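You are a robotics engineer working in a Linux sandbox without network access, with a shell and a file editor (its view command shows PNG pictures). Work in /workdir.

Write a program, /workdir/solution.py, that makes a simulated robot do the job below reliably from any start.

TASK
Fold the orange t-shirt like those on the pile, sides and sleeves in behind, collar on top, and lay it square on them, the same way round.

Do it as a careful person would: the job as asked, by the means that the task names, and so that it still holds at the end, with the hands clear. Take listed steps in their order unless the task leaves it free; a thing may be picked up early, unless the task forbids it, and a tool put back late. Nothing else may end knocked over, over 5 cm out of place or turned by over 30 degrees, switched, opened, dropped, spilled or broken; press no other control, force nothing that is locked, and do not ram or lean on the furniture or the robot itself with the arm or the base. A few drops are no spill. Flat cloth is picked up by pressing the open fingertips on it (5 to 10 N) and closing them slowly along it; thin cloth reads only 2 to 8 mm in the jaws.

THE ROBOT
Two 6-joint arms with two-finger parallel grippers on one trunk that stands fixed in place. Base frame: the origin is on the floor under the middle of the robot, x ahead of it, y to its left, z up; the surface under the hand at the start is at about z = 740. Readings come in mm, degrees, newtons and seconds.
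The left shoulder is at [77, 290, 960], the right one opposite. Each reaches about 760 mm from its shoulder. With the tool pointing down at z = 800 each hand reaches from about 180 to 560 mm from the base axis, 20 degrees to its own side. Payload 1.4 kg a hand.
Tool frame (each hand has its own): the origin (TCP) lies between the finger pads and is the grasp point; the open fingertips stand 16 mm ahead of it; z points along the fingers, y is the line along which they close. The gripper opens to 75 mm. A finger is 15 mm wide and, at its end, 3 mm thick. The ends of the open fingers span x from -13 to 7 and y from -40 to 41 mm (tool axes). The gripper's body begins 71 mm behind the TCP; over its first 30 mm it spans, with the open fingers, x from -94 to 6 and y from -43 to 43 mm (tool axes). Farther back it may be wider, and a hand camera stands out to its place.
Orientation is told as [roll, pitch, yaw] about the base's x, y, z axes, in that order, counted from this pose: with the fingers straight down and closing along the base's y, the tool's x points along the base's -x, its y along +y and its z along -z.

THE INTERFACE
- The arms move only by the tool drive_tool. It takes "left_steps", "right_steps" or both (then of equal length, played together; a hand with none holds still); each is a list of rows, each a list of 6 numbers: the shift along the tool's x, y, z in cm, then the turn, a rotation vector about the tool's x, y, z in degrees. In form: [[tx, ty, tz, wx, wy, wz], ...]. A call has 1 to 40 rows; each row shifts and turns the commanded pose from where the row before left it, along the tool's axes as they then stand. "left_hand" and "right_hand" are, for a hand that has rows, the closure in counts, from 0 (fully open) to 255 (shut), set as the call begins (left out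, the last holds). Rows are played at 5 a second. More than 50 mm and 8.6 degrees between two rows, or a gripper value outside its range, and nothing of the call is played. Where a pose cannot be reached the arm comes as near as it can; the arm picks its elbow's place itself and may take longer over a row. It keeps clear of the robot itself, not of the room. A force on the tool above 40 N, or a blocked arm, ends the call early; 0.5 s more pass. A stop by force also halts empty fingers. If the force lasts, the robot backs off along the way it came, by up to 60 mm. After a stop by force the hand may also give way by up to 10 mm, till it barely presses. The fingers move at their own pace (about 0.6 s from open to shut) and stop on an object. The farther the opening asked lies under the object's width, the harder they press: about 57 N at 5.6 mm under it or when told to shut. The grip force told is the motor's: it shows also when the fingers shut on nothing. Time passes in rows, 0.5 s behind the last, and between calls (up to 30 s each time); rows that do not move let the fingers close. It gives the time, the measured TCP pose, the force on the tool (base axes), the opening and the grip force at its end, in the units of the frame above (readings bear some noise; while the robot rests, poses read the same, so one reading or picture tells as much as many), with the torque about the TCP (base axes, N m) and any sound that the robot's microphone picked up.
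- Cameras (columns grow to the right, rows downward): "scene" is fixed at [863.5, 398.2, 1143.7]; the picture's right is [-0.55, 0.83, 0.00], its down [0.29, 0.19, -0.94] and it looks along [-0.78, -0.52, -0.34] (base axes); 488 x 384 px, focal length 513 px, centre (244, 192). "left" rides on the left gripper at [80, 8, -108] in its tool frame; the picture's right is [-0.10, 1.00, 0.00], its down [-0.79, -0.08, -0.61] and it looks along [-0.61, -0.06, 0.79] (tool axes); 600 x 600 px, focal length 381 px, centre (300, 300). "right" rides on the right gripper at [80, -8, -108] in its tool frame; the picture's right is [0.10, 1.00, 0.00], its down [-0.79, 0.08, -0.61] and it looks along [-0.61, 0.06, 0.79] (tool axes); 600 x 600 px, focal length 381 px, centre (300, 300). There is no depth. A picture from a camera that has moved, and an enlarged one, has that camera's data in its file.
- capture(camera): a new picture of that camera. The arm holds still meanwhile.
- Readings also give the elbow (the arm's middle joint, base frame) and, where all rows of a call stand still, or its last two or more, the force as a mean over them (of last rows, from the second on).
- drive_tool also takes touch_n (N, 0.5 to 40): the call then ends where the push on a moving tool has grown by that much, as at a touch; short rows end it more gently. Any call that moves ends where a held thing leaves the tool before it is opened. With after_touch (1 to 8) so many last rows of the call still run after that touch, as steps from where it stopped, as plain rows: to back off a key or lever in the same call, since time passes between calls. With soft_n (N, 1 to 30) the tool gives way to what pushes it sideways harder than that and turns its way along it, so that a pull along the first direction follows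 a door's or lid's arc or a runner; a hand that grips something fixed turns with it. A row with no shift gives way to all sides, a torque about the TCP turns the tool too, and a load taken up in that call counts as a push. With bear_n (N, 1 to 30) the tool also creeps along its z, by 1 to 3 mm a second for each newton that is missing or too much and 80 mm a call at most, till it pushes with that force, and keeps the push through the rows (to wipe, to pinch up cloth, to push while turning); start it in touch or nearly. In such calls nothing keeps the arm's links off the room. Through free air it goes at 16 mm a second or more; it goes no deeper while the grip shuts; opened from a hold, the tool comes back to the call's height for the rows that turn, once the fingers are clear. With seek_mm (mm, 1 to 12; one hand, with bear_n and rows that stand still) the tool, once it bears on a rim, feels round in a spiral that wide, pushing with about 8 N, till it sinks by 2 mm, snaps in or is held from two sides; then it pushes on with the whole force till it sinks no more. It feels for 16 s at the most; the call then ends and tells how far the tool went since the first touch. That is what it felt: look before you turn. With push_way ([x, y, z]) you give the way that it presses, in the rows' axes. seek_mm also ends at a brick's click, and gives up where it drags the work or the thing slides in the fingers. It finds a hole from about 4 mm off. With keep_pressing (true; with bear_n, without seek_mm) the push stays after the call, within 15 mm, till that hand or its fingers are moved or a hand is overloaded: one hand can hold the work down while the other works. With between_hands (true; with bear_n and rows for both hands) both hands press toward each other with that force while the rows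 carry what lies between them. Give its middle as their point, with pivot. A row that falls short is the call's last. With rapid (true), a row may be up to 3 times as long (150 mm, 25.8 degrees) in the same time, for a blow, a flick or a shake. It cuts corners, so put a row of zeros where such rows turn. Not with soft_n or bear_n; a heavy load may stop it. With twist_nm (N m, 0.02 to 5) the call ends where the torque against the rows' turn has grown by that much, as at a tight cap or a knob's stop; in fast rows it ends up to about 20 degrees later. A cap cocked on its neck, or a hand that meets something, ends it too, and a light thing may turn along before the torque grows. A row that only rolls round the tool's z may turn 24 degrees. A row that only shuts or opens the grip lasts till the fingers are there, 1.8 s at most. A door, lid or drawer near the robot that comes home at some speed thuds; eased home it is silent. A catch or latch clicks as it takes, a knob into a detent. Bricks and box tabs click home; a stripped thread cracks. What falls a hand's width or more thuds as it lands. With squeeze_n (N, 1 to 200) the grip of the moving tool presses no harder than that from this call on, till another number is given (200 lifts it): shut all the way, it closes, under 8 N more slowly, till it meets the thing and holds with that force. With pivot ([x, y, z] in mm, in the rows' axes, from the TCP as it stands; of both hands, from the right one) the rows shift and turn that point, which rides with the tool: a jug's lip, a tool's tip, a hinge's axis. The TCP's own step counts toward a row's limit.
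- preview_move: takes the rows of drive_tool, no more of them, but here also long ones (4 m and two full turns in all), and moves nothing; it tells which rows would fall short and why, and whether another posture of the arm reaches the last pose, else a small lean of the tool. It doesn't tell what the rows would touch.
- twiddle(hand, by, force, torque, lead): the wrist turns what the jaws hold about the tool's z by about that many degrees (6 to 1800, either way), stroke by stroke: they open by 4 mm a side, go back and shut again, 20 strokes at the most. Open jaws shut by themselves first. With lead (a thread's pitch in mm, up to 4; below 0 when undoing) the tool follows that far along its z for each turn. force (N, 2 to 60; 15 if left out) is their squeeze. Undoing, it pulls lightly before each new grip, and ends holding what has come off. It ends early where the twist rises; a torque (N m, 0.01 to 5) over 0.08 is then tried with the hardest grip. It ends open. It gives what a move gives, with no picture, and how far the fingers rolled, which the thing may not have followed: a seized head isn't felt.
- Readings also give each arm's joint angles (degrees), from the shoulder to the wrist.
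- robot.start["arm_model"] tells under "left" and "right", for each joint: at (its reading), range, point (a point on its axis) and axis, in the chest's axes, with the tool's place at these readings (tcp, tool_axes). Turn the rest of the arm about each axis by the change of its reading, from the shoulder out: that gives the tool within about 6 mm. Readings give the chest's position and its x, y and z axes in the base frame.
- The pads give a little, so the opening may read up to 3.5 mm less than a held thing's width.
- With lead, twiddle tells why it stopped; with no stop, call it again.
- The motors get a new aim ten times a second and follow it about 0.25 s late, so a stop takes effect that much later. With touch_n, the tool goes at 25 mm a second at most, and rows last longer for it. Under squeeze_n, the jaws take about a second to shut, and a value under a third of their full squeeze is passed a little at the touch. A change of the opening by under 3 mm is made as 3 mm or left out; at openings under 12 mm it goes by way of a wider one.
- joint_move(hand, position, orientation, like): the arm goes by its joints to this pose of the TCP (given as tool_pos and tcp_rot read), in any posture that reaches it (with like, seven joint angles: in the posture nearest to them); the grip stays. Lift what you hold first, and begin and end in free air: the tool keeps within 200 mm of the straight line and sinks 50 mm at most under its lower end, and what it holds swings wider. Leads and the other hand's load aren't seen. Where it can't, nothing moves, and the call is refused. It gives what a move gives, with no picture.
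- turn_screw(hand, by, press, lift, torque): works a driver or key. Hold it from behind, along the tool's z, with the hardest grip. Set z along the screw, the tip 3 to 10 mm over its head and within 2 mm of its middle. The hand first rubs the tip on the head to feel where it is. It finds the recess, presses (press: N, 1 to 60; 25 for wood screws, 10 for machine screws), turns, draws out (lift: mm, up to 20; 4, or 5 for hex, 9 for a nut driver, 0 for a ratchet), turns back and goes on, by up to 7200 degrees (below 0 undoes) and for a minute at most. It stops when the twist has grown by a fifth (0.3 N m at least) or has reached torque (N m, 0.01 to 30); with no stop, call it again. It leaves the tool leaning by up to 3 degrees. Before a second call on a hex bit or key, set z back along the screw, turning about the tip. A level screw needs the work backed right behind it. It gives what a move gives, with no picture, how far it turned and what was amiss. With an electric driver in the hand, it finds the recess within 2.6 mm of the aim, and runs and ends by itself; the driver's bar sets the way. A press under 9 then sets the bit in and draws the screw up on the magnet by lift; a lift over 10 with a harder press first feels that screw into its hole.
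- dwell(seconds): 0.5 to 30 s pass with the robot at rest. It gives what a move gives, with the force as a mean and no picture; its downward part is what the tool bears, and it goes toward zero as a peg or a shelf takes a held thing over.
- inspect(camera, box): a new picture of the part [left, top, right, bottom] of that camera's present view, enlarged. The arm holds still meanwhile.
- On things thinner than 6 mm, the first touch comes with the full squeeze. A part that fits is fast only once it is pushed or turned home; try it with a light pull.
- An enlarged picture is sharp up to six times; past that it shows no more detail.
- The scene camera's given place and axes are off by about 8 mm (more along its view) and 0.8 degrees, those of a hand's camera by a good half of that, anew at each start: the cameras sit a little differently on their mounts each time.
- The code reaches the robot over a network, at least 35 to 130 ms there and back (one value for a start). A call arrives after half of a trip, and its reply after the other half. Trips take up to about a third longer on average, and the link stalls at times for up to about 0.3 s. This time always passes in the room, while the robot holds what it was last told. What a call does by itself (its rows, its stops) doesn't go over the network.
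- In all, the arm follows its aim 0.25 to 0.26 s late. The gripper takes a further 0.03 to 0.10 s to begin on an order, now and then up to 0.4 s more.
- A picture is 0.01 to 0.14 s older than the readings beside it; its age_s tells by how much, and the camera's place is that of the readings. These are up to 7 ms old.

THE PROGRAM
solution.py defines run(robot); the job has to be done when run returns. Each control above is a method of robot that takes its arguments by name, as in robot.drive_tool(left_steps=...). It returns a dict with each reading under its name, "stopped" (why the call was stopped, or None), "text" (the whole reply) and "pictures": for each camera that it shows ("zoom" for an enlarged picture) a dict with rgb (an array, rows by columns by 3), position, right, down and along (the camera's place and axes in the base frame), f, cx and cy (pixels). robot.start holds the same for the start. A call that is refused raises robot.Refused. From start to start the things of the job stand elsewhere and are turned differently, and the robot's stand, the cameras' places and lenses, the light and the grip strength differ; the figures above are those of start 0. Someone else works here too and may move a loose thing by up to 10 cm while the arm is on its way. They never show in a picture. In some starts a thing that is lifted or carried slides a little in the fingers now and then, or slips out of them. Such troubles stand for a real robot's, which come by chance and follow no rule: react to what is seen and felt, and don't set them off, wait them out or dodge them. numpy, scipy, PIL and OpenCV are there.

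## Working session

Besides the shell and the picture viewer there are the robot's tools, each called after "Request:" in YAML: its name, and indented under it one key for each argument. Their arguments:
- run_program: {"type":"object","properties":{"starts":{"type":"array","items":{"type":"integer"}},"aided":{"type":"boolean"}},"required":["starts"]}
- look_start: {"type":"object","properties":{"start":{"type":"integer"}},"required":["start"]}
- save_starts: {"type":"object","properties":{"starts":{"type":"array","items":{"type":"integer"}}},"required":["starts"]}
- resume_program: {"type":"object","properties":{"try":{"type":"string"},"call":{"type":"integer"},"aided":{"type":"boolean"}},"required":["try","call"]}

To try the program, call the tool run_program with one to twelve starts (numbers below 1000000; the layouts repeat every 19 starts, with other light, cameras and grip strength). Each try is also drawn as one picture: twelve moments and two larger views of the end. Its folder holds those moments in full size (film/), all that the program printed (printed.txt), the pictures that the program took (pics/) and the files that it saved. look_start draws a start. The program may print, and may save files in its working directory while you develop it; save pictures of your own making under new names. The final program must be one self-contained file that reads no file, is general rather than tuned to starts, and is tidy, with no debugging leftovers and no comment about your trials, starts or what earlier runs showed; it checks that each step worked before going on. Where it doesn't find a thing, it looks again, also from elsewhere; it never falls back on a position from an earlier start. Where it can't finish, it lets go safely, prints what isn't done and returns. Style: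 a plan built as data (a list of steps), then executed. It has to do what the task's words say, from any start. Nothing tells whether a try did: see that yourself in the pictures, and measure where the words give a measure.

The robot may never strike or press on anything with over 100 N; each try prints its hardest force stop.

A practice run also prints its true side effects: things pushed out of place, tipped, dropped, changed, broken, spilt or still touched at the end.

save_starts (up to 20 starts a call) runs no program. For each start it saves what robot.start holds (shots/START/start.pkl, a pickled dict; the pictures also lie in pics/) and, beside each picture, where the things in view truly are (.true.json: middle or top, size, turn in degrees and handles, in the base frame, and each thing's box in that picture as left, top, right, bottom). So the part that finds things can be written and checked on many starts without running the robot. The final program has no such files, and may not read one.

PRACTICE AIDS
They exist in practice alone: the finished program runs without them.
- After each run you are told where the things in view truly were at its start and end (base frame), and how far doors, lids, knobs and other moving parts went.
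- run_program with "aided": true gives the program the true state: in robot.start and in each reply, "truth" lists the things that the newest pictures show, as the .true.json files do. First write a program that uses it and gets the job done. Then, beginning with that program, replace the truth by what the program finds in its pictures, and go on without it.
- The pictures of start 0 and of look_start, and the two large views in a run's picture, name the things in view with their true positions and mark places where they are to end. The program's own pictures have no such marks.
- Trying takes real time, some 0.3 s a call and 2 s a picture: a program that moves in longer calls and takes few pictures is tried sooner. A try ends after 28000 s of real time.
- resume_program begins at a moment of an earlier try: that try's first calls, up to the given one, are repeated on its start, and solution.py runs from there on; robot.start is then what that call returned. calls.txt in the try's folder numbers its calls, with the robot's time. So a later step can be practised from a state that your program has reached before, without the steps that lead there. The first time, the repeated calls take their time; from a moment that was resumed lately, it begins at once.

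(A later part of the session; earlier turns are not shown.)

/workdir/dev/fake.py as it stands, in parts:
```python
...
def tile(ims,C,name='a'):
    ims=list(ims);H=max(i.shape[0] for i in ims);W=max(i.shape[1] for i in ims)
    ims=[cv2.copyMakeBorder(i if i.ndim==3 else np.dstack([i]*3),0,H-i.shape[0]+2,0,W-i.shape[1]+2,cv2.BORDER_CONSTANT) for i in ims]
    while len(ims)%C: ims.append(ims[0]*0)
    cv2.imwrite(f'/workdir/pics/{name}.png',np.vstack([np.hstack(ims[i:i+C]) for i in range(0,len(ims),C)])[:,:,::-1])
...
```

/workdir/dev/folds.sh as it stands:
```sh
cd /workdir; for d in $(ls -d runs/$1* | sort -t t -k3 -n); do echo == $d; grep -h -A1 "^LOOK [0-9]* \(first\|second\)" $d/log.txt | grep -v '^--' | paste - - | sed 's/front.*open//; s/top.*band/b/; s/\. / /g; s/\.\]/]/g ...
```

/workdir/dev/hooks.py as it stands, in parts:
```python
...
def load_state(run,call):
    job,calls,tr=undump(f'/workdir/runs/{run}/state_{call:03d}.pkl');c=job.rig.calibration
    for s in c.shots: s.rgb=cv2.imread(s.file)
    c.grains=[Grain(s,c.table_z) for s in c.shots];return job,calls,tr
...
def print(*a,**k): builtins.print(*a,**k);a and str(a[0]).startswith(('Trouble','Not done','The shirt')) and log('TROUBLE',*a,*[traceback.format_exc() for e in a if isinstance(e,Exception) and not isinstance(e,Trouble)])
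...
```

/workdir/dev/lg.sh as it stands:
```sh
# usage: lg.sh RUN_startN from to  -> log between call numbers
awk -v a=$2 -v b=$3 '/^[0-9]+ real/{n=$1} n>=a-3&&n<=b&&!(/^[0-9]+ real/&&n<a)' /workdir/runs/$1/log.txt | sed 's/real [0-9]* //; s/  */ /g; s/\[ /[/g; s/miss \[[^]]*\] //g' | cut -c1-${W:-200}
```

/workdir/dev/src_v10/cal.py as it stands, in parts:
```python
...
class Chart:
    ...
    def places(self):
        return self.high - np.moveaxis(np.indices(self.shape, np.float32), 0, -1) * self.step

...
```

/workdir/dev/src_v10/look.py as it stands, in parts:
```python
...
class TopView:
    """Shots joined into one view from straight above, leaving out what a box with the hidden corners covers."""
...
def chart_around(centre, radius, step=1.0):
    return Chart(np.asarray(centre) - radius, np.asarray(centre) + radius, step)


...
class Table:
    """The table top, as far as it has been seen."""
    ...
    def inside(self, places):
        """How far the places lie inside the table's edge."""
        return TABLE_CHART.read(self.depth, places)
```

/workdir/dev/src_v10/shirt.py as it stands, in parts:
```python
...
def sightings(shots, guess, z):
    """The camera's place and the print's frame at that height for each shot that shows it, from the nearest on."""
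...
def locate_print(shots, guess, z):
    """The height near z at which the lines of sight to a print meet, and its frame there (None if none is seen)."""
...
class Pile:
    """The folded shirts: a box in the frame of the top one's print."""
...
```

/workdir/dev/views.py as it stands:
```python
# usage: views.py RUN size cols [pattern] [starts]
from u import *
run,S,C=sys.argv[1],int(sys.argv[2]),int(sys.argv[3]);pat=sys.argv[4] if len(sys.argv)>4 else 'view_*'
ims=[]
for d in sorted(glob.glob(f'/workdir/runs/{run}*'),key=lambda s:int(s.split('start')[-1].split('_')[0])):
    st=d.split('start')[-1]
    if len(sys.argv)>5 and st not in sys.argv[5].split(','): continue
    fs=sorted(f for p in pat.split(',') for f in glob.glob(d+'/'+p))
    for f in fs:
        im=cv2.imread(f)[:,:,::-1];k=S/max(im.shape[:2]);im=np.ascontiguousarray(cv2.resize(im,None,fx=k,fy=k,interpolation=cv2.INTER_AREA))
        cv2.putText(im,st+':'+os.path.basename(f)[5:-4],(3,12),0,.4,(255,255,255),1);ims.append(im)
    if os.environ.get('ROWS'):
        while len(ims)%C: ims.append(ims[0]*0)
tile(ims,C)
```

```bash
cd /workdir; cat > dev/t42.py <<'EOF'
from fake import *
import sys,glob,re
d='/workdir/runs/040_start1094'
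print(sorted(glob.glob(d+'/state*'))[:4])
ims=[cv2.resize(cv2.imread(f'{d}/shot_{k:03d}.png'),(240,240),interpolation=cv2.INTER_AREA) for k in range(1,25) if os.path.exists(f'{d}/shot_{k:03d}.png')]
tile(ims,8)
EOF
cd dev; python3 t42.py; head -12 ../runs/040_start1094/log.txt | cut -c1-200
```

```text
['/workdir/runs/040_start1094/state_042.pkl', '/workdir/runs/040_start1094/state_068.pkl', '/workdir/runs/040_start1094/state_071.pkl', '/workdir/runs/040_start1094/state_090.pkl']
##   survey real 0
1 real 4 sim 5.0  | l21 [ 354  228 1157 -147  -38] miss [ 2 -1  0] F [0.1 0.3 0.1] w 75.0 | r21 [ 355 -227 1157  147  -38] miss [1 0 0] F [ 0.5  0.  -0.2] w 75.0
4 real 8 sim 7.2  | l6 [ 390  270 1111 -130  -36] miss [-1  2  4] F [-1.1  0.2 -1. ] w 75.0 | r6 [ 289  -14 1199  159  -21] miss [-2 -2  2] F [-0.2 -0.1  0.2] w 75.0
7 real 14 sim 10.1  | l9 [ 253   32 1216 -166  -16] miss [3 0 2] F [-0.2 -1.1 -0.5] w 75.0 | r9 [ 396 -251 1097  132  -35] miss [0 1 3] F [0.7 0.3 1.8] w 75.0
10 real 19 sim 12.7  | l5 [ 319  -35 1225 -144    5] miss [2 0 2] F [-1.7  1.8 -1.7] w 75.0 | r5 [ 338 -293 1096  108  -14] miss [ 1 -1  0] F [0.  0.8 0.7] w 75.0
13 real 26 sim 15.4  | l6 [ 243  -59 1335 -181  -18] miss [-1  0  2] F [ 1.  -0.3  1.2] w 75.0 | r6 [ 225 -436 1045   77  -26] miss [ 1  0 -3] F [1.5 0.4 0.9] w 75.0
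16 real 34 sim 20.6  | l18 [ 298  476 1105 -101  -45] miss [0 0 0] F [1.1 0.4 0.7] w 75.0 | r18 [ 244   11 1301  177  -11] miss [-1  0  3] F [-0.2 -0.5 -2.1] w 75.0
19 real 40 sim 25.1  | l17 [ 288  -20 1224 -115   36] miss [-1  0  3] F [-0.3 -0.3  0.4] w 75.0 | r17 [ 299 -474 1106  101  -45] miss [-1 -1 -1] F [0.9 0.2 0.8] w 75.0
22 real 47 sim 28.9  | l8 [ 230  -71 1288 -185   -4] miss [1 0 2] F [ 0.4 -1.5  2.2] w 75.0 | r8 [ 225 -455 1063   87  -32] miss [ 2  0 -2] F [0.  0.4 1.1] w 75.0
25 real 52 sim 32.1  | l7 [ 306  -45 1174 -152    0] miss [0 0 0] F [ 0.1 -1.   2.3] w 75.0 | r7 [ 378 -254 1103  128  -24] miss [-2 -2  0] F [-0.7 -0.9 -0.7] w 75.0
28 real 57 sim 35.2  | l8 [ 320  220 1226 -158  -52] miss [ 2 -2  0] F [-0.6 -1.1  1.6] w 75.0 | r8 [ 311  -38 1241  175  -38] miss [ 0 -1  2] F [-0.2 -0.3 -2.8] w 75.0
31 real 62 sim 37.4  | l6 [ 261   67 1302 -187  -55] miss [0 2 3] F [ 0.7  0.2 -2.3] w 75.0 | r6 [ 463 -146 1220  147  -50] miss [ 1 -4  1] F [-1.7 -1.6 -2.3] w 75.0
```

View /workdir/pics/a.png

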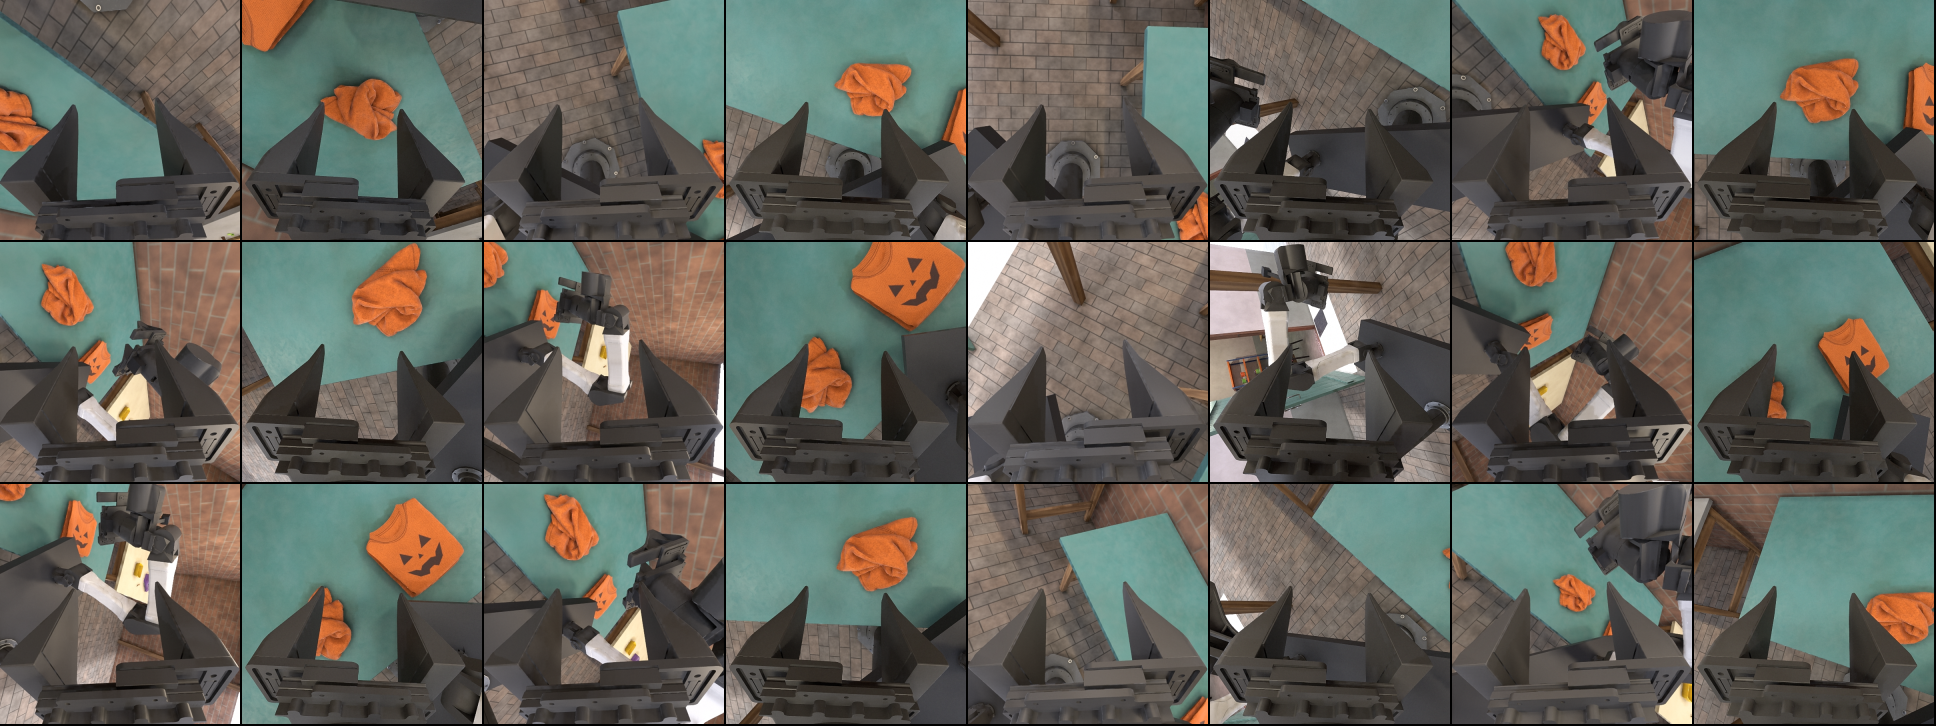

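```bash
cd /workdir; cat src/cal.py | sed -n 1,125p; cat > dev/t42.py <<'EOF'
from fake import *
job,_,_=load_state('040_start1094',42);S=job.rig.calibration.shots
print([(k+1,s.hand[0],int(s.trusted)) for k,s in enumerate(S)])
tb=Table([s for s in S[:18] if s.trusted],job.z);ims=[]
g=np.array([140,-577.])
for pair in ([16,17],[17],[16]):
    sh=[S[k] for k in pair]
    print(locate_print(sh,g,job.z+35),len(sightings(sh,g,job.z+35)))
    try: p=Pile(sh,g,tb,job.z);print(p.box.ravel(),p.middle)
    except Trouble as e: print(e)
    v=TopView(sh,chart_around(g,260),job.z+31);im=v.rgb.copy();im[v.table]//=2;im[tb.inside(v.chart.places())<-6,2]=255;ims.append(im)
tile(ims,3)
EOF
cd dev; python3 t42.py
```

```text
# ---------------------------------------------------------------- pictures and self-calibration

TABLE_Z = 740.0
GRIPPER_IN_VIEW = np.array([[0, 600], [0, 395], [150, 228], [238, 228], [238, 405], [355, 405], [355, 228],
                            [450, 228], [600, 395], [600, 600]])
FINGER_ENDS = np.array([[5.5, -39.3, 16.0], [5.5, 39.3, 16.0]]) + TCP


def colours(rgb):
    """Masks of orange cloth and of the green table top."""
    r, g, b = cv2.split(blur(rgb, 0.8))
    return (r > 1.4 * g) & (r > 2.0 * b) & (r > 35), (g > 1.15 * r + 3) & (g > 0.8 * b) & (g > 25)


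def find_fingertips(rgb):
    cloth, table = colours(rgb)
    found = {}
    for finger, left in enumerate((140, 350)):
        other = (~(cloth | table))[215:315, left:left + 110].astype(np.uint8)
        other = cv2.morphologyEx(other, cv2.MORPH_OPEN, np.ones((3, 3), np.uint8))
        rows, columns = np.nonzero(other)
        if not len(rows) or not 10 < rows.min() < 78:
            continue
        top = rows.min()
        if all(4 < other[top + k].sum() < 14 + k for k in (6, 12, 20)) and np.ptp(columns[rows < top + 20]) < 34:
            found[finger] = np.array([left + columns[rows < top + 5].mean() + 0.5, 215.0 + top])
    return found


class Chart:
    """A raster over a level rectangle: rows run toward the robot, columns to its right."""

    def __init__(self, low, high, step):
        self.high, self.step = np.asarray(high, float), step
        self.shape = tuple(int(n) for n in (self.high - low) / step)

    def places(self):
        return self.high - np.moveaxis(np.indices(self.shape, np.float32), 0, -1) * self.step

    def place(self, pixels):
        return self.high - np.asarray(pixels, float)[..., ::-1] * self.step

    def pixel(self, places):
        return ((self.high - np.asarray(places, float)[..., :2]) / self.step)[..., ::-1]

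    def read(self, image, places):
        column, row = np.moveaxis(np.rint(self.pixel(places)).astype(int), -1, 0)
        return image[np.clip(row, 0, self.shape[0] - 1), np.clip(column, 0, self.shape[1] - 1)]

    def fill(self, polygon):
        corners = np.rint(self.pixel(polygon) * 8).astype(np.int32)
        return cv2.fillPoly(np.zeros(self.shape, np.uint8), [corners], 1, shift=3) > 0


TABLE_CHART = Chart((-100, -950), (1100, 950), 2.5)


def gravity_load(hand, joints):
    """Rough torque of the arm's own weight on each joint (N m)."""
    nudged = joints + np.r_[np.eye(6), -np.eye(6)] * 0.5
    _, elbow, wrist, centre, axes = links(hand, nudged)
    energy = 9.81e-3 * (1.1 * elbow[:, 2] + wrist[:, 2] + (centre + axes @ [9.0, 0.0, 56.0])[:, 2])
    return (energy[:6] - energy[6:]) / math.radians(1)


def error_terms(hand, joints):
    """Linear map from zero offsets, sag and play to the error of each joint's reading."""
    load = gravity_load(hand, joints)
    return np.hstack([np.eye(6), -np.diag(load), -np.diag(np.tanh(load / 0.06))])


class Shot:
    """A hand camera's picture, with the best known place of the camera."""

    def __init__(self, hand, picture, joints):
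        self.hand, self.joints, self.rgb = hand, joints, np.asarray(picture["rgb"], np.uint8)
        self.focal, self.centre = picture["f"], np.array([picture["cx"], picture["cy"]])
        self.position = np.array(picture["position"], float)
        self.axes = np.column_stack([picture["right"], picture["down"], picture["along"]])
        wrist, tool = pose_of(hand, joints, np.zeros(3))
        self.mount = tool.T @ (self.position - wrist), tool.T @ self.axes
        self.terms = error_terms(hand, joints)
        self.clear = cv2.fillPoly(np.ones(self.rgb.shape[:2], np.uint8), [GRIPPER_IN_VIEW], 0)

    def camera(self, errors):
        """The camera's place and axes, given errors of the joints (6) and of its mount (6)."""
        wrist, tool = pose_of(self.hand, self.joints + errors[..., :6], np.zeros(3))
        position = wrist + np.einsum("...ij,...j->...i", tool, self.mount[0] + errors[..., 6:9])
        return position, tool @ self.mount[1] @ turn(errors[..., 9:12])

    def pixel(self, points):
        v = (points - self.position) @ self.axes
        return v[..., :2] / np.maximum(v[..., 2:], 1.0) * self.focal + self.centre

    def rays(self, pixels):
        return at_height((pixels - self.centre) / self.focal, 1.0)

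    def place(self, pixels, z):
        v = self.rays(pixels) @ self.axes.T
        return self.position[:2] + v[..., :2] * (z - self.position[2]) / np.minimum(v[..., 2:], -1e-3)

    def laid_on(self, chart, z, *images):
        """The images as they would lie on a level plane at that height."""
        frame = np.column_stack([[0, -chart.step, 0], [-chart.step, 0, 0], at_height(chart.high, z) - self.position])
        lens = np.array([[self.focal, 0, self.centre[0] - 0.5], [0, self.focal, self.centre[1] - 0.5], [0, 0, 1]])
        return [cv2.warpPerspective(image, lens @ self.axes.T @ frame, chart.shape[::-1],
                                    flags=cv2.INTER_LINEAR | cv2.WARP_INVERSE_MAP) for image in images]

    def hide_balls(self, centres, radii):
        depths = (centres - self.position) @ self.axes[:, 2]
        sizes = self.focal * radii * norm(centres - self.position) / np.maximum(depths, 1.0) ** 2
        for pixel, size, depth in zip(self.pixel(centres), sizes, depths):
            if depth > 60 and np.abs(pixel - self.centre).max() < 1.2 * self.focal:
                cv2.circle(self.clear, tuple(pixel.astype(int).tolist()), int(size), 0, -1)

    def silhouette(self, corners):
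        hull = cv2.convexHull(np.clip(self.pixel(corners), -9000, 9000).astype(np.int32))
        return cv2.fillPoly(np.zeros_like(self.clear), [hull], 1) > 0

    def steepness(self):
        """For each pixel, how squarely it looks down; zero on the robot and toward the horizon."""
        size = self.rgb.shape[1::-1]
        pixels = np.stack(np.meshgrid(*(np.arange(5, n, 10) for n in size)), -1)
        down = cv2.resize((-unit(self.rays(pixels)) @ self.axes[2]).astype(np.float32), size)
        return down * (down > 0.3) * self.clear
[(1, 'l', 1), (2, 'r', 1), (3, 'l', 1), (4, 'r', 1), (5, 'l', 1), (6, 'r', 1), (7, 'l', 1), (8, 'r', 1), (9, 'l', 1), (10, 'r', 1), (11, 'l', 1), (12, 'r', 1), (13, 'l', 1), (14, 'r', 1), (15, 'l', 1), (16, 'r', 1), (17, 'l', 1), (18, 'r', 1), (19, 'l', 1), (20, 'r', 1), (21, 'l', 1), (22, 'r', 1), (23, 'l', 1), (24, 'r', 1), (25, 'l', 1), (26, 'r', 1), (27, 'l', 1), (28, 'r', 1), (29, 'l', 1), (30, 'r', 1)]
(np.float64(775.9792835451746), <fake.Frame object at 0x7f32cb256f90>) 1
this cloth is not folded
(np.float64(775.9792835451746), <fake.Frame object at 0x7f32caf79c50>) 1
this cloth is not folded
(np.float64(775.9792835451746), None) 0
the pile is not to be seen
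```

View /workdir/pics/a.png

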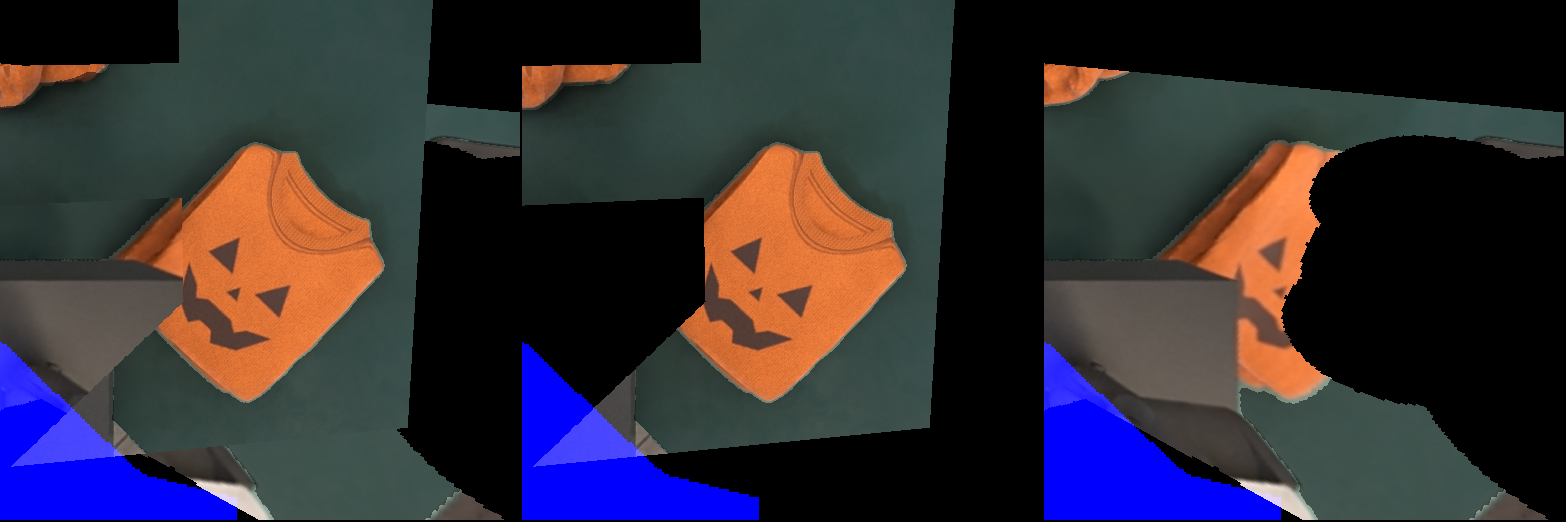

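```bash
cd /workdir; sh dev/folds.sh 040; cd dev; ROWS=1 python3 views.py 040 380 5 'view_*first*,view_12_210*,view_07_135*,view_10_182*,view_12_215*,view_13_230*' 1100,1098
```

```text
== runs/040_start1085
75 first_ [491.2 136.1] 13 0.68 b 1 	 ends [21 434] [19 434] [19 422] [9 407] [1 373] edges [-169 84] [-218 77] [-152 71] [-152 80] [-156 65] pr [148.3 0.4]
118 first_ [491.9 143.4] 13 0.7 b 1 	 ends [18 437] [15 437] [16 422] [10 408] [-2 401] edges [-173 88] [-219 79] [-149 76] [-148 76] [-149 76] pr [148.1 9.6]
129 second [486.9 129.9] 13 0.45 b 1 	 ends [10 435] [5 434] [14 420] [1 402] [5 399] edges [-75 80] [-75 73] [-77 74] [-75 74] [-83 76] pr [141.8 -0.8]
PACKET 0.57 rise 35 [-8.5 -1.1] -5.5 out 10 collar/right [10.2 4.6] fold/left [8.1 2.1]
TROUBLE The shirt lies folded on the pile.
PICKED [6.0, 6.2]
== runs/040_start1087
137 first_ [492 163] 15 0.71 b 1 	 ends [17 429] [11 429] [16 427] [4 429] [1 430] edges [-175 83] [-224 81] [-152 80] [-145 82] [-142 87] pr [144.8 4.4]
148 second [506 151.4] 15 0.5 b 1 	 ends [8 425] [3 425] [13 423] [4 424] [14 425] edges [-81 85] [-84 80] [-84 89] [-84 86] [-88 87] pr [142.8 -12.3]
270 first_ [500.3 235.4] -112 0.92 b 1 	 ends [19 423] [12 423] [18 424] [13 423] [24 423] edges [-163 165] [-228 210] [-155 160] [-154 155] [-155 149] pr [159.1 5 ]
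PACKET 1.24 rise 35 [9 -20.4] -7.0 out 23 collar/right [-8.2 19.1] fold/left [23.3 2.7]
PICKED [5.1, 5.3]
PICKED [4.8]
PICKED [3.2, 2.5]
== runs/040_start1093
107 first_ [467.6 121.1] 14 0.74 b 1 	 ends [9 429] [0 428] [14 428] [5 429] [11 430] edges [-176 88] [-226 84] [-155 83] [-154 85] [-157 88] pr [147.4 0.8]
118 second [466.7 105.3] 11 0.47 b 1 	 ends [56 424] [-2 424] [20 423] [9 420] [16 419] edges [-68 86] [-75 80] [-76 83] [-82 80] [-87 86] pr [140.5 -5.5]
PACKET 0.62 rise 37 [-5.8 -0.2] 1.5 out 12 collar/right [1.4 -1.9] fold/left [6.5 12.1]
TROUBLE The shirt lies folded on the pile.
PICKED [6.5, 6.8]
== runs/040_start1094
177 first_ [534.9 -148.9] -25 0.71 b 1 	 ends [9 440] [2 441] [10 439] [12 425] [20 420] edges [-80 166] [-84 226] [-83 153] [-84 153] [-83 149] pr [157.2 -0.7]
188 second [548.1 -144.5] -25 0.48 b 1 	 ends [21 420] [8 420] [17 421] [3 428] [13 428] edges [-74 83] [-81 82] [-87 81] [-87 85] [-82 88] pr [149.3 8.4]
TROUBLE Trouble: the pile is not to be seen
TROUBLE Trouble: the pile is not to be seen
TROUBLE Trouble: 'NoneType' object has no attribute 'follow' Traceback (most recent call last):
TROUBLE Trouble: 'NoneType' object has no attribute 'follow' Traceback (most recent call last):
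TROUBLE Trouble: 'NoneType' object has no attribute 'follow' Traceback (most recent call last):
TROUBLE Trouble: 'NoneType' object has no attribute 'follow' Traceback (most recent call last):
TROUBLE Trouble: 'NoneType' object has no attribute 'follow' Traceback (most recent call last):
TROUBLE Trouble: 'NoneType' object has no attribute 'follow' Traceback (most recent call last):
TROUBLE Trouble: 'NoneType' object has no attribute 'follow' Traceback (most recent call last):
TROUBLE Trouble: 'NoneType' object has no attribute 'follow' Traceback (most recent call last):
TROUBLE Trouble: 'NoneType' object has no attribute 'follow' Traceback (most recent call last):
TROUBLE Trouble: 'NoneType' object has no attribute 'follow' Traceback (most recent call last):
TROUBLE Trouble: 'NoneType' object has no attribute 'follow' Traceback (most recent call last):
TROUBLE Trouble: 'NoneType' object has no attribute 'follow' Traceback (most recent call last):
TROUBLE Trouble: 'NoneType' object has no attribute 'follow' Traceback (most recent call last):
TROUBLE Trouble: 'NoneType' object has no attribute 'follow' Traceback (most recent call last):
TROUBLE Trouble: 'NoneType' object has no attribute 'follow' Traceback (most recent call last):
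TROUBLE Trouble: 'NoneType' object has no attribute 'follow' Traceback (most recent call last):
TROUBLE Trouble: 'NoneType' object has no attribute 'follow' Traceback (most recent call last):
TROUBLE Trouble: 'NoneType' object has no attribute 'follow' Traceback (most recent call last):
TROUBLE Trouble: 'NoneType' object has no attribute 'follow' Traceback (most recent call last):
TROUBLE Trouble: 'NoneType' object has no attribute 'follow' Traceback (most recent call last):
TROUBLE Trouble: 'NoneType' object has no attribute 'follow' Traceback (most recent call last):
TROUBLE Trouble: 'NoneType' object has no attribute 'follow' Traceback (most recent call last):
TROUBLE Trouble: 'NoneType' object has no attribute 'follow' Traceback (most recent call last):
TROUBLE Trouble: 'NoneType' object has no attribute 'follow' Traceback (most recent call last):
TROUBLE Trouble: 'NoneType' object has no attribute 'follow' Traceback (most recent call last):
TROUBLE Trouble: 'NoneType' object has no attribute 'follow' Traceback (most recent call last):
TROUBLE Trouble: 'NoneType' object has no attribute 'follow' Traceback (most recent call last):
TROUBLE Trouble: 'NoneType' object has no attribute 'follow' Traceback (most recent call last):
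TROUBLE Trouble: 'NoneType' object has no attribute 'follow' Traceback (most recent call last):
TROUBLE Trouble: 'NoneType' object has no attribute 'follow' Traceback (most recent call last):
TROUBLE Trouble: 'NoneType' object has no attribute 'follow' Traceback (most recent call last):
TROUBLE Trouble: 'NoneType' object has no attribute 'follow' Traceback (most recent call last):
TROUBLE Trouble: 'NoneType' object has no attribute 'follow' Traceback (most recent call last):
TROUBLE Trouble: 'NoneType' object has no attribute 'follow' Traceback (most recent call last):
TROUBLE Trouble: 'NoneType' object has no attribute 'follow' Traceback (most recent call last):
== runs/040_start1098
241 first_ [522 172.1] 16 0.68 b 1 	 ends [18 417] [15 422] [13 426] [7 426] [-1 428] edges [-178 85] [-157 83] [-143 82] [-140 86] [-123 87] pr [143.4 10.3]
== runs/040_start1100
78 first_ [443.3 132.3] 24 0.62 b 1 	 ends [23 415] [16 416] [14 423] [-10 424] [1 424] edges [-132 79] [-208 84] [-118 87] [-109 87] [-102 86] pr [144.2 8.8]
126 first_ [439.7 128.5] 23 0.65 b 1 	 ends [18 420] [12 422] [-3 424] [-8 426] [-20 430] edges [-145 86] [-182 86] [-120 84] [-116 86] [-110 86] pr [143.4 17.4]
176 first_ [442.1 138.4] 25 0.69 b 1 	 ends [19 424] [14 425] [8 429] [-14 429] [7 431] edges [-161 79] [-198 84] [-137 88] [-129 88] [-128 82] pr [146.4 10.3]
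222 first_ [448.3 131.2] 24 0.71 b 1 	 ends [16 427] [13 427] [14 429] [7 431] [-2 428] edges [-174 81] [-209 80] [-143 80] [-141 80] [-140 84] pr [147.3 9.5]
233 second [457.6 120 ] 23 0.5 b 1 	 ends [9 427] [6 426] [14 423] [2 422] [5 420] edges [-81 80] [-83 80] [-82 84] [-84 85] [-90 89] pr [144.9 -1.9]
PACKET 1.1 rise 40 [10.9 -8.2] -6.0 out 22 collar/right [-8.2 22 ] fold/left [21.7 2.9]
PACKET 1.23 rise 40 [10.6 -8.4] -7.0 out 25 collar/right [-6.9 24.7] fold/left [20.7 6.6]
TROUBLE The shirt lies folded on the pile.
PICKED [6.5, 5.0]
```

View /workdir/pics/a.png

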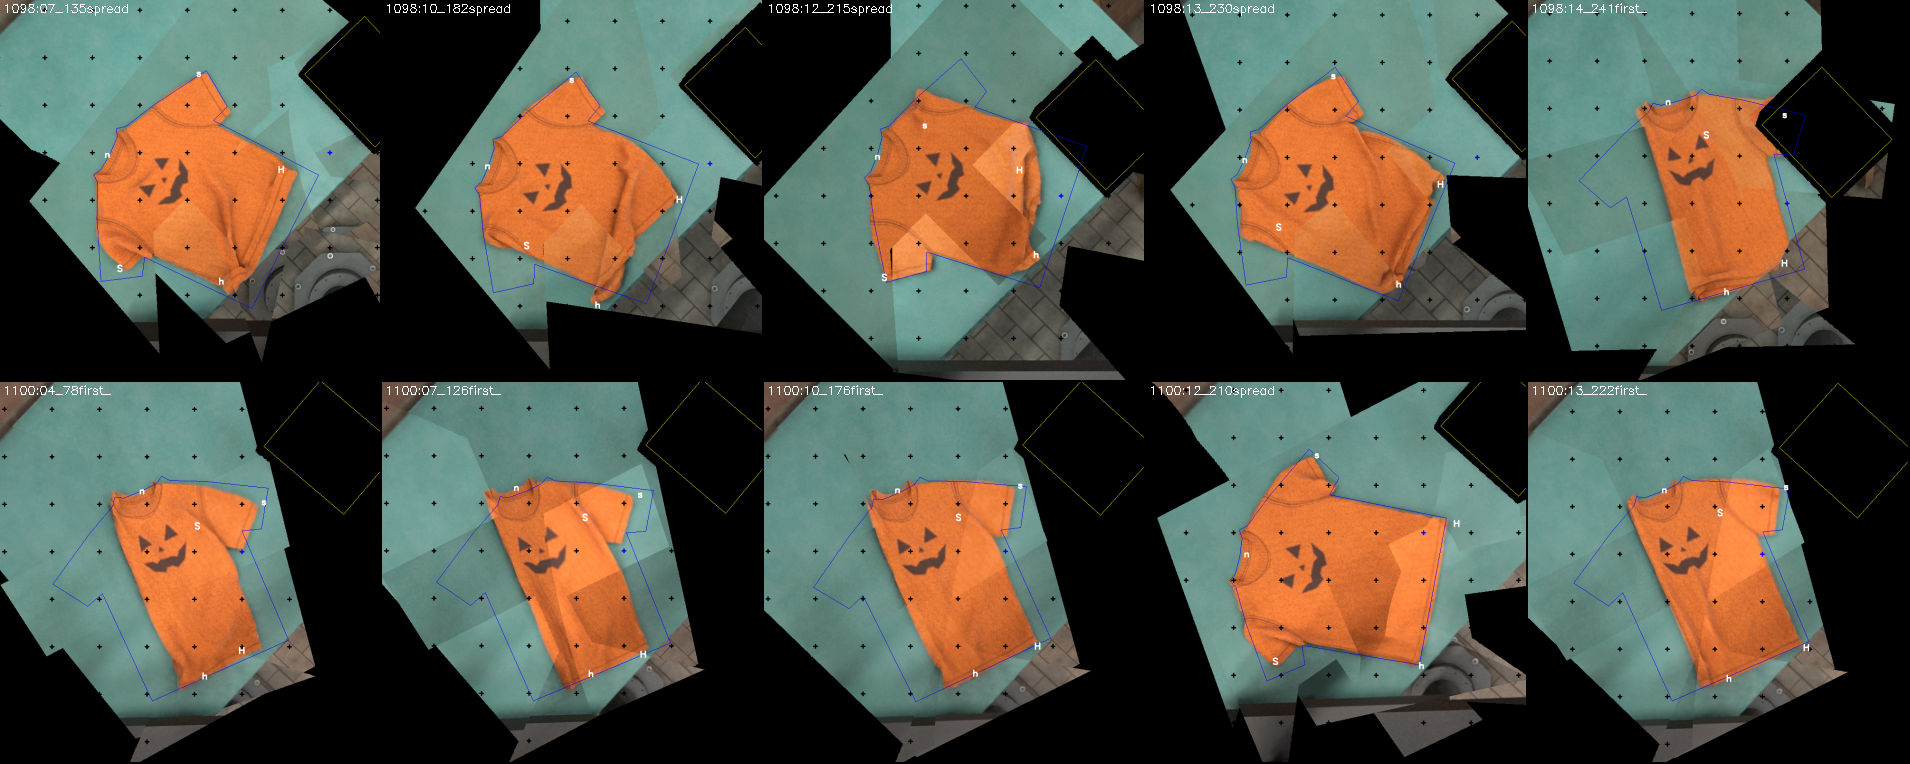

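```bash
cd /workdir; for r in 040_start1100 040_start1093; do echo == $r; grep -A24 "^##   first_side" runs/$r/log.txt | sed -n '/^CARRY/,/^LOOK/p' | grep -v "^PINCH" | sed 's/real [0-9]* sim [0-9.]* //; s/  */ /g; s/\[ /[/g' | grep -v " l[0-9] " | cut -c1-175 | head -42; done; grep -B2 "^##   first_side" runs/040_start1100/log.txt | grep ends | sed 's/\. / /g; s/\.\]/]/g; s/  */ /g; s/\[ /[/g'; python3 dev/x1.py 038
```

```text
== 040_start1100
CARRY cost 13.1 [(1, ('left', 'right'))]
 [366 342 739 81 0] [308 -5 739 81 0]
 [408 350 839 81 8] [345 -25 839 81 8]
 [459 349 1104 36 38] [394 -39 1104 66 44]
 [733 -52 1104 -22 95] [361 -209 1104 8 31]
 [742 -52 1061 -19 96] [370 -208 1061 8 24]
 [722 13 967 -5 75] [351 -143 967 8 8]
 [666 136 909 8 55] [297 -19 909 23 0]
 [637 205 831 8 38] [265 49 831 8 -15]
 [607 273 752 23 31] [235 116 752 -7 -30]
67 | l32 [367 344 792 80 0] miss [-1 -2 1] F [-0.4 0.3 1.1] w 44.0 | r32 [307 -8 793 80 0] miss [1 3 0] F [0.4 -0.5 1.1] w 43.8
PICKED [3.2, 3.8]
72 | l40 [602 257 756 22 31] miss [10 4 9] F [-4.9 -0.1 -0.1] w 3.0 | r40 [246 107 766 -1 -23] miss [-6 -1 -1] F [-1.9 -2. 1.3] w 3.5
76 | l17 [320 237 1138 122 -37] miss [-1 -1 -1] F [0.6 -0.4 -0.2] w 74.5 | r17 [337 71 1125 -70 -33] miss [1 -1 3] F [-0.8 -0.6 -0.3] w 74.8
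LOOK 78 first_ mid [443.3 132.3] 24 front 1 print 0.92 open 0.62 top 779.0 held [] band 1 
CARRY cost 12.9 [(1, ('left', 'right'))]
 [396 344 738 76 0] [307 -8 738 76 0]
 [438 348 838 76 8] [342 -31 838 76 0]
 [487 337 1103 31 38] [390 -44 1103 61 38]
 [731 -55 1103 -22 95] [361 -215 1103 8 31]
 [740 -54 1060 -20 96] [370 -215 1060 8 24]
 [721 17 966 -5 75] [351 -143 966 8 8]
 [665 140 908 8 55] [297 -20 908 23 0]
 [635 209 830 23 38] [265 49 830 8 -15]
 [605 276 751 23 24] [235 116 751 -7 -30]
116 | l32 [396 344 793 76 0] miss [0 0 0] F [-1.8 -0.4 0.1] w 43.8 | r32 [307 -10 794 75 0] miss [0 2 -1] F [0. -0.2 -0.5] w 44.0
PICKED [3.0, 3.0]
121 | l40 [600 271 749 23 23] miss [5 5 2] F [-4.6 0.1 -0.4] w 3.0 | r40 [243 121 753 -6 -28] miss [-8 -5 -2] F [2.9 1.4 0.8] w 3.0
124 | l16 [312 227 1146 121 -38] miss [-2 0 1] F [0.7 -0.1 0.4] w 74.5 | r16 [370 41 1122 -68 -37] miss [1 0 3] F [2.1 0.7 2.6] w 74.8
LOOK 126 first_ mid [439.7 128.5] 23 front 1 print 0.92 open 0.65 top 772.0 held [] band 1 
CARRY cost 13.5 [(1, ('left', 'right'))]
 [373 354 738 80 0] [309 -3 738 80 0]
 [415 361 838 80 8] [346 -23 838 80 8]
 [465 354 1103 35 38] [395 -33 1103 65 44]
 [732 -56 1103 -20 96] [361 -215 1103 8 31]
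 [741 -50 1060 -19 96] [370 -209 1060 8 24]
 [721 15 966 -5 75] [351 -143 966 8 8]
 [665 138 908 8 55] [297 -20 908 23 0]
 [636 207 830 23 38] [265 49 830 8 -15]
 [606 275 751 23 24] [235 116 751 -7 -30]
166 | l31 [373 354 791 80 0] miss [0 0 2] F [-0.7 0.2 0.6] w 44.0 | r31 [309 -4 792 80 0] miss [-1 2 0] F [0.6 1. 0.2] w 44.0
PICKED [4.0, 3.5]
== 040_start1093
CARRY cost 15.7 [(1, ('left', 'right'))]
 [532 270 741 82 8] [481 -80 741 82 0]
 [573 278 841 67 31] [519 -100 841 82 16]
 [623 276 1106 37 67] [567 -113 1106 52 55]
 [704 -102 1106 -24 96] [318 -216 1106 16 31]
 [714 -101 1063 -24 96] [328 -216 1063 16 24]
 [711 -32 969 -19 75] [324 -147 969 16 8]
 [672 97 911 1 55] [288 -17 911 16 0]
 [653 170 833 1 38] [266 55 833 1 -15]
 [632 241 754 16 31] [246 126 754 -14 -30]
94 | l32 [528 270 799 81 8] miss [3 0 -3] F [-2.5 0. 0.3] w 44.0 | r32 [481 -78 798 82 0] miss [0 -2 -2] F [-3.5 -2.4 -0.1] w 44.0
PICKED [3.2, 4.0]
99 | l40 [623 235 753 16 29] miss [9 6 1] F [-4.2 0.1 -0.6] w 3.0 | r40 [257 137 759 -14 -29] miss [-11 -11 -5] F [0.7 -2. 1. ] w 3.8
102 | l16 [359 220 1134 117 -35] miss [2 -1 -1] F [-0.1 -0.5 -1. ] w 74.8 | r16 [394 41 1105 -73 -40] miss [-2 -2 2] F [2.5 1.2 1.6] w 75.0
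LOOK 107 first_ mid [467.6 121.1] 14 front 1 print 0.97 open 0.74 top 763.0 held [] band 1 
 ends [18 420] [11 420] [16 418] [7 416] [16 415] edges [-147 170] [-223 170] [-132 154] [-123 153] [-109 178] pr [153.8 -4.2]
 ends [16 432] [10 433] [6 433] [4 425] [6 423] edges [-157 161] [-203 192] [-140 148] [-135 137] [-128 163] pr [156.9 -0.6]
 ends [18 431] [12 432] [14 429] [4 422] [10 419] edges [-160 160] [-221 226] [-149 146] [-140 146] [-134 169] pr [153 -2]
 ends [14 429] [9 429] [15 430] [3 428] [9 427] edges [-183 170] [-217 202] [-159 153] [-157 156] [-155 158] pr [150.6 -1.1]
 0 38 1045 work [470.0, 110.0, 16.0] got   -4   11   0 width [220 218 212] before 0.88 769.0 [1] hang 714 -96 327 -206
 0 39 1064 work [470.0, 110.0, 16.0] got  -11   15   1 width [234 236 233] before 0.89 771.0 [1] hang 714 -96 327 -208
 1 38 1046 work [490.0, 150.0, 16.0] got    2    5   0 width [236 238 251] before 0.88 765.0 [-1] hang 734 -63 347 -172
 1 39 1065 work [500.0, 150.0, 16.0] got   -1   10   0 width [230 233 237] before 0.87 766.0 [-1] hang 739 -54 351 -163
 2 38 1047 work [500.0, 120.0, 16.0] got    1   17  -4 width [226 219 210] before 0.86 759.0 [1] hang 725 -81 338 -196
 2 38 1047 work [500.0, 120.0, 16.0] got   -3   40  -8 width [207 191 186] before 0.85 757.0 [1] hang 725 -81 338 -196
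 2 39 1066 work [500.0, 120.0, 16.0] got    4   15  -2 width [229 225 231] before 0.87 760.0 [1] hang 733 -69 346 -182
 2 39 1066 work [500.0, 120.0, 16.0] got   -1   39  -7 width [209 200 194] before 0.84 766.0 [1] hang 726 -79 340 -194
 2 40 1085 work [500.0, 130.0, 16.0] got   -8   13  -3 width [225 224 225] before 0.92 757.0 [1] hang 727 -78 340 -191
 2 40 1085 work [500.0, 130.0, 16.0] got   -9    6  -3 width [223 232 221] before 0.8 773.0 [None] hang 724 -83 334 -184
 3 38 1048 work [480.0, 120.0, 16.0] got   -0   12   0 width [234 231 226] before 0.89 764.0 [1] hang 719 -90 331 -196
 4 38 1049 work [500.0, 150.0, 16.0] got   -2   14  -2 width [235 234 239] before 0.88 770.0 [-1] hang 737 -59 351 -173
 4 40 1087 work [490.0, 150.0, 16.0] got    2   13  -1 width [232 227 229] before 0.87 767.0 [1] hang 734 -62 347 -173
10 38 1055 work [470.0, 110.0, 16.0] got   -7    3  -2 width [215 213 214] before 0.84 775.0 [-1] hang 711 -104 320 -206
10 39 1074 work [470.0, 110.0, 16.0] got   -4    6  -2 width [220 231 248] before 0.81 777.0 [-1] hang 711 -101 321 -202
10 40 1093 work [470.0, 110.0, 16.0] got   -2   11  -2 width [238 239 245] before 0.86 767.0 [-1] hang 714 -101 328 -216
11 38 1056 work [480.0, 0.0, 48.0] got  -23   17   1 width [207 213 219] before 0.92 760.0 [1] hang 758 -16 488 -315
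11 38 1056 work [480.0, 0.0, 48.0] got  -34   15   0 width [201 205 209] before 0.94 764.0 [1] hang 755 -20 488 -321
11 39 1075 work [530.0, -140.0, -24.0] got    2  -19  -1 width [237 236 239] before 0.91 771.0 [1] hang 393 176 760 10
11 39 1075 work [530.0, -140.0, -24.0] got   -5  -16   0 width [224 223 223] before 0.93 765.0 [-1] hang 393 170 762 8
11 40 1094 work [530.0, -130.0, -24.0] got    5  -19  -1 width [236 237 232] before 0.9 764.0 [1] hang 386 184 755 21
15 38 1060 work [510.0, 180.0, 16.0] got   13   11  -4 width [229 218 209] before 0.86 768.0 [1] hang 747 -39 359 -146
15 40 1098 work [510.0, 180.0, 16.0] got   12   -8   0 width [225 226 210] before 0.84 766.0 [1] hang 747 -38 360 -153
16 38 1061 work [500.0, 130.0, 16.0] got   -4   63 -19 width [199 174 137] before 0.79 778.0 [-1] hang 727 -79 338 -185
16 38 1061 work [500.0, 130.0, 16.0] got   15   24  -7 width [214 207 205] before 0.87 771.0 [1] hang 727 -78 338 -185
16 39 1080 work [500.0, 130.0, 16.0] got   10   17   1 width [237 240 249] before 0.83 767.0 [-1] hang 728 -77 339 -183
17 38 1062 work [460.0, 130.0, 24.0] got    1   11   4 width [236 254 258] before 0.78 778.0 [-1] hang 742 -52 369 -206
17 38 1062 work [460.0, 130.0, 24.0] got   -4   18  -2 width [238 242 257] before 0.8 768.0 [1] hang 745 -45 376 -208
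17 40 1100 work [460.0, 130.0, 24.0] got  -12    1   0 width [223 221 224] before 0.94 768.0 [1] hang 740 -55 370 -215
17 40 1100 work [460.0, 130.0, 24.0] got  -17    2   0 width [205 196 188] before 0.81 771.0 [1] hang 742 -52 370 -208
17 40 1100 work [460.0, 130.0, 24.0] got  -18    8   1 width [225 217 210] before 0.91 763.0 [1] hang 741 -50 370 -209
17 40 1100 work [460.0, 130.0, 24.0] got  -20   -2  -1 width [204 202 196] before 0.86 766.0 [1] hang 740 -54 370 -215
```

```bash
cd /workdir; sh dev/lg.sh 040_start1098 169 183 | cut -c1-180 | sed 's/  */ /g; s/\[ /[/g'; sh dev/lg.sh 040_start1098 201 216 | cut -c1-180| sed 's/  */ /g; s/\[ /[/g'
```

```text
LOOK 169 spread mid [530.5 170.8] 69 front 1 print 0.98 open 0.7 top 778.0 held [-1] band 0 
 ends [18. 314.] [9. 326.] [18. 353.] [5. 366.] [13. 363.] edges [-146. 170.] [-135. 228.] [-143. 157.] [-86. 152.] [nan nan] pr [145.3 0.9]
## spread real 1610
CARRY cost 3.6 [(1, ('left', 'right'))]
 [462 361 740 -22 0] [349 81 740 -22 0]
 [462 361 890 -22 8] [349 81 890 -7 16]
 [430 226 1205 0 55] [430 -56 1205 15 55]
170 sim 363.2 | l14 [460 360 796 -22 0] F [0.1 -0.8 0. ] w 38.0 | r14 [349 80 795 -22 0] F [-1.3 -1.9 1. ] w 38.0
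171 sim 364.0 | l1 [462 360 765 -22 0] F [1.4 0.2 1.4] w 38.0 | r1 [349 80 762 -22 0] F [1.7 1.6 -0.2] w 38.0
172 sim 365.4 | l4 [462 360 739 -22 0] F [0.9 0.1 5.1] w 38.0 | r4 [348 80 743 -22 0] F [-0.1 -1.3 8.1] w 37.8
173 sim 371.1 | l1 [460 358 739 -22 0] F [0. -0.6 6.1] w 3.2 | r1 [352 86 742 -22 0] F [1.2 0.3 6.9] w 4.0
174 sim 372.1 | l2 [459 357 744 -22 0] F [1.2 -0.2 -0.7] w 3.2 | r2 [351 85 746 -22 0] F [2.1 2.9 -0.4] w 4.0
PINCH 38 l3.2 r4.0
PICKED [3.2, 4.0]
175 sim 375.3 | l13 [427 221 1201 0 55] F [0.4 0.4 -1.7] w 3.2 | r13 [426 -56 1206 15 55] F [0.1 0. -0.7] w 4.0
176 sim 376.2 | l1 [429 233 1201 -1 54] F [1.9 -2.4 1. ] w 3.2 | r1 [427 -67 1201 15 55] F [1.6 3.2 1.9] w 4.0
177 sim 383.6 | l33 [364 464 761 -25 0] F [-0.6 -0.9 0. ] w 3.2 | r33 [242 200 765 -40 -30] F [1. 2. 1.1] w 4.0
178 sim 384.6 | l1 [363 465 760 -25 0] F [0.5 -0.2 0.1] w 30.2 | r1 [240 197 764 -40 -30] F [0.2 0.3 0.3] w 29.8
179 sim 385.6 | l2 [369 468 815 -25 0] F [1. 0.2 -0.8] w 30.2 | r2 [237 191 812 -40 -30] F [1.3 1.2 -1.1] w 29.8
180 sim 389.3 | l15 [354 272 1144 -131 -31] F [0.5 0.2 0.5] w 74.5 | r15 [424 -161 1176 -107 -46] F [0.9 0. 0.7] w 75.0
LOOK 182 spread mid [426.4 277.5] 70 front 1 print 0.99 open 0.78 top 769.0 held [1] band 0 
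 ends [17. 405.] [7. 400.] [16. 374.] [6. 357.] [15. 358.] edges [-164. 148.] [-231. 145.] [-155. 151.] [-143. 160.] [-102. -13.] pr [147.9 -2.4]
## spread real 1751
CARRY cost 5.4 [(1, ('left', 'right'))]
 [253 206 740 57 -15] [436 89 740 57 24]
 [253 206 890 57 -15] [436 89 890 57 31]
 [430 183 1205 0 55] [430 -13 1205 15 67]
183 sim 397.0 | l26 [253 205 794 57 -15] F [1. -1.8 -0.2] w 37.4 | r26 [434 89 797 57 24] F [-0.4 -0.3 -0.2] w 38.0
LOOK 201 spread mid [453.9 206.7] 5 front 1 print 0.97 open 0.83 top 764.0 held [0] band 1 
 ends [21. 403.] [11. 415.] [20. 423.] [8. 422.] [15. 422.] edges [-158. 166.] [-182. 170.] [-157. 160.] [-155. 151.] [-95. 142.] pr [154.1 2.2]
## spread real 1933
CARRY cost 8.4 [(1, ('left', 'right'))]
 [613 93 740 -70 38] [358 71 740 -55 8]
 [613 93 890 -55 44] [358 71 890 -40 8]
 [430 203 1205 -15 55] [430 -33 1205 0 67]
202 sim 438.3 | l26 [613 91 798 -70 38] F [-4.6 0. -0.2] w 37.6 | r26 [357 71 797 -55 8] F [-0.8 -0.9 0.3] w 37.6
203 sim 439.1 | l1 [613 92 769 -70 38] F [1.1 0.3 1. ] w 37.6 | r1 [357 72 766 -55 8] F [-0.8 -0.7 -0.3] w 37.6
204 sim 440.6 | l4 [610 94 741 -70 38] F [1.5 0.6 7.2] w 37.6 | r4 [355 70 740 -55 8] F [-0.2 -0.7 6.1] w 37.4
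205 sim 442.2 | l1 [610 93 740 -71 39] F [-2.8 0.6 7.1] w 2.9 | r1 [358 73 740 -55 8] F [0.2 -1. 6.6] w 2.7
206 sim 443.2 | l2 [605 91 747 -71 38] F [0.7 -0.3 -1.2] w 2.9 | r2 [358 72 744 -55 8] F [2. 1.7 0.1] w 2.7
PINCH 38 l2.9 r2.7
PICKED [2.9, 2.7]
207 sim 447.1 | l16 [428 201 1206 -16 55] F [0.6 -0.2 1.3] w 2.9 | r16 [429 -29 1199 0 66] F [-0.1 0.5 -1.2] w 2.7
208 sim 448.4 | l3 [428 208 1207 -3 55] F [-2.1 -1. -2.8] w 2.9 | r3 [427 -37 1199 2 66] F [0.5 3.6 0.5] w 2.7
209 sim 449.3 | l1 [431 215 1205 -4 55] F [1.5 -4.6 0.8] w 2.9 | r1 [426 -41 1199 4 66] F [1.1 6.5 1.3] w 2.7
210 sim 456.2 | l29 [683 302 764 -16 38] F [-6.1 -1.6 0.5] w 2.9 | r29 [613 64 772 17 45] F [0. 1.1 -0.1] w 2.3
211 sim 457.4 | l1 [687 304 767 -15 38] F [-1.3 -0.3 0.5] w 29.8 | r1 [616 57 770 16 45] F [-1.1 -0.5 0.4] w 30.2
212 sim 458.8 | l4 [688 310 820 -15 39] F [-4. 0.1 -1.5] w 29.8 | r4 [611 48 805 0 54] F [0.6 -0.4 -0.1] w 30.2
213 sim 463.1 | l18 [451 193 1078 -130 -37] F [1. 0.1 0.2] w 74.9 | r18 [361 -153 1164 -106 -45] F [1.8 1.2 0.6] w 75.0
LOOK 215 spread mid [522.3 195.9] 72 front 1 print 0.99 open 0.78 top 778.0 held [-1] band 0 
 ends [20. 349.] [9. 355.] [19. 364.] [9. 367.] [15. 368.] edges [-160. 175.] [-158. 229.] [-154. 156.] [-148. 157.] [80. 131.] pr [154.6 -0.9]
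## spread real 2104
CARRY cost 3.5 [(1, ('left', 'right'))]
 [449 383 740 -16 0] [363 81 740 -16 0]
 [449 383 890 -16 8] [363 81 890 -1 16]
 [430 232 1205 0 55] [430 -62 1205 15 55]
216 sim 468.6 | l16 [447 382 795 -16 0] F [-0.8 -0.1 0.3] w 37.8 | r16 [361 80 793 -16 0] F [-0.9 -1.1 -0.7] w 38.0
```

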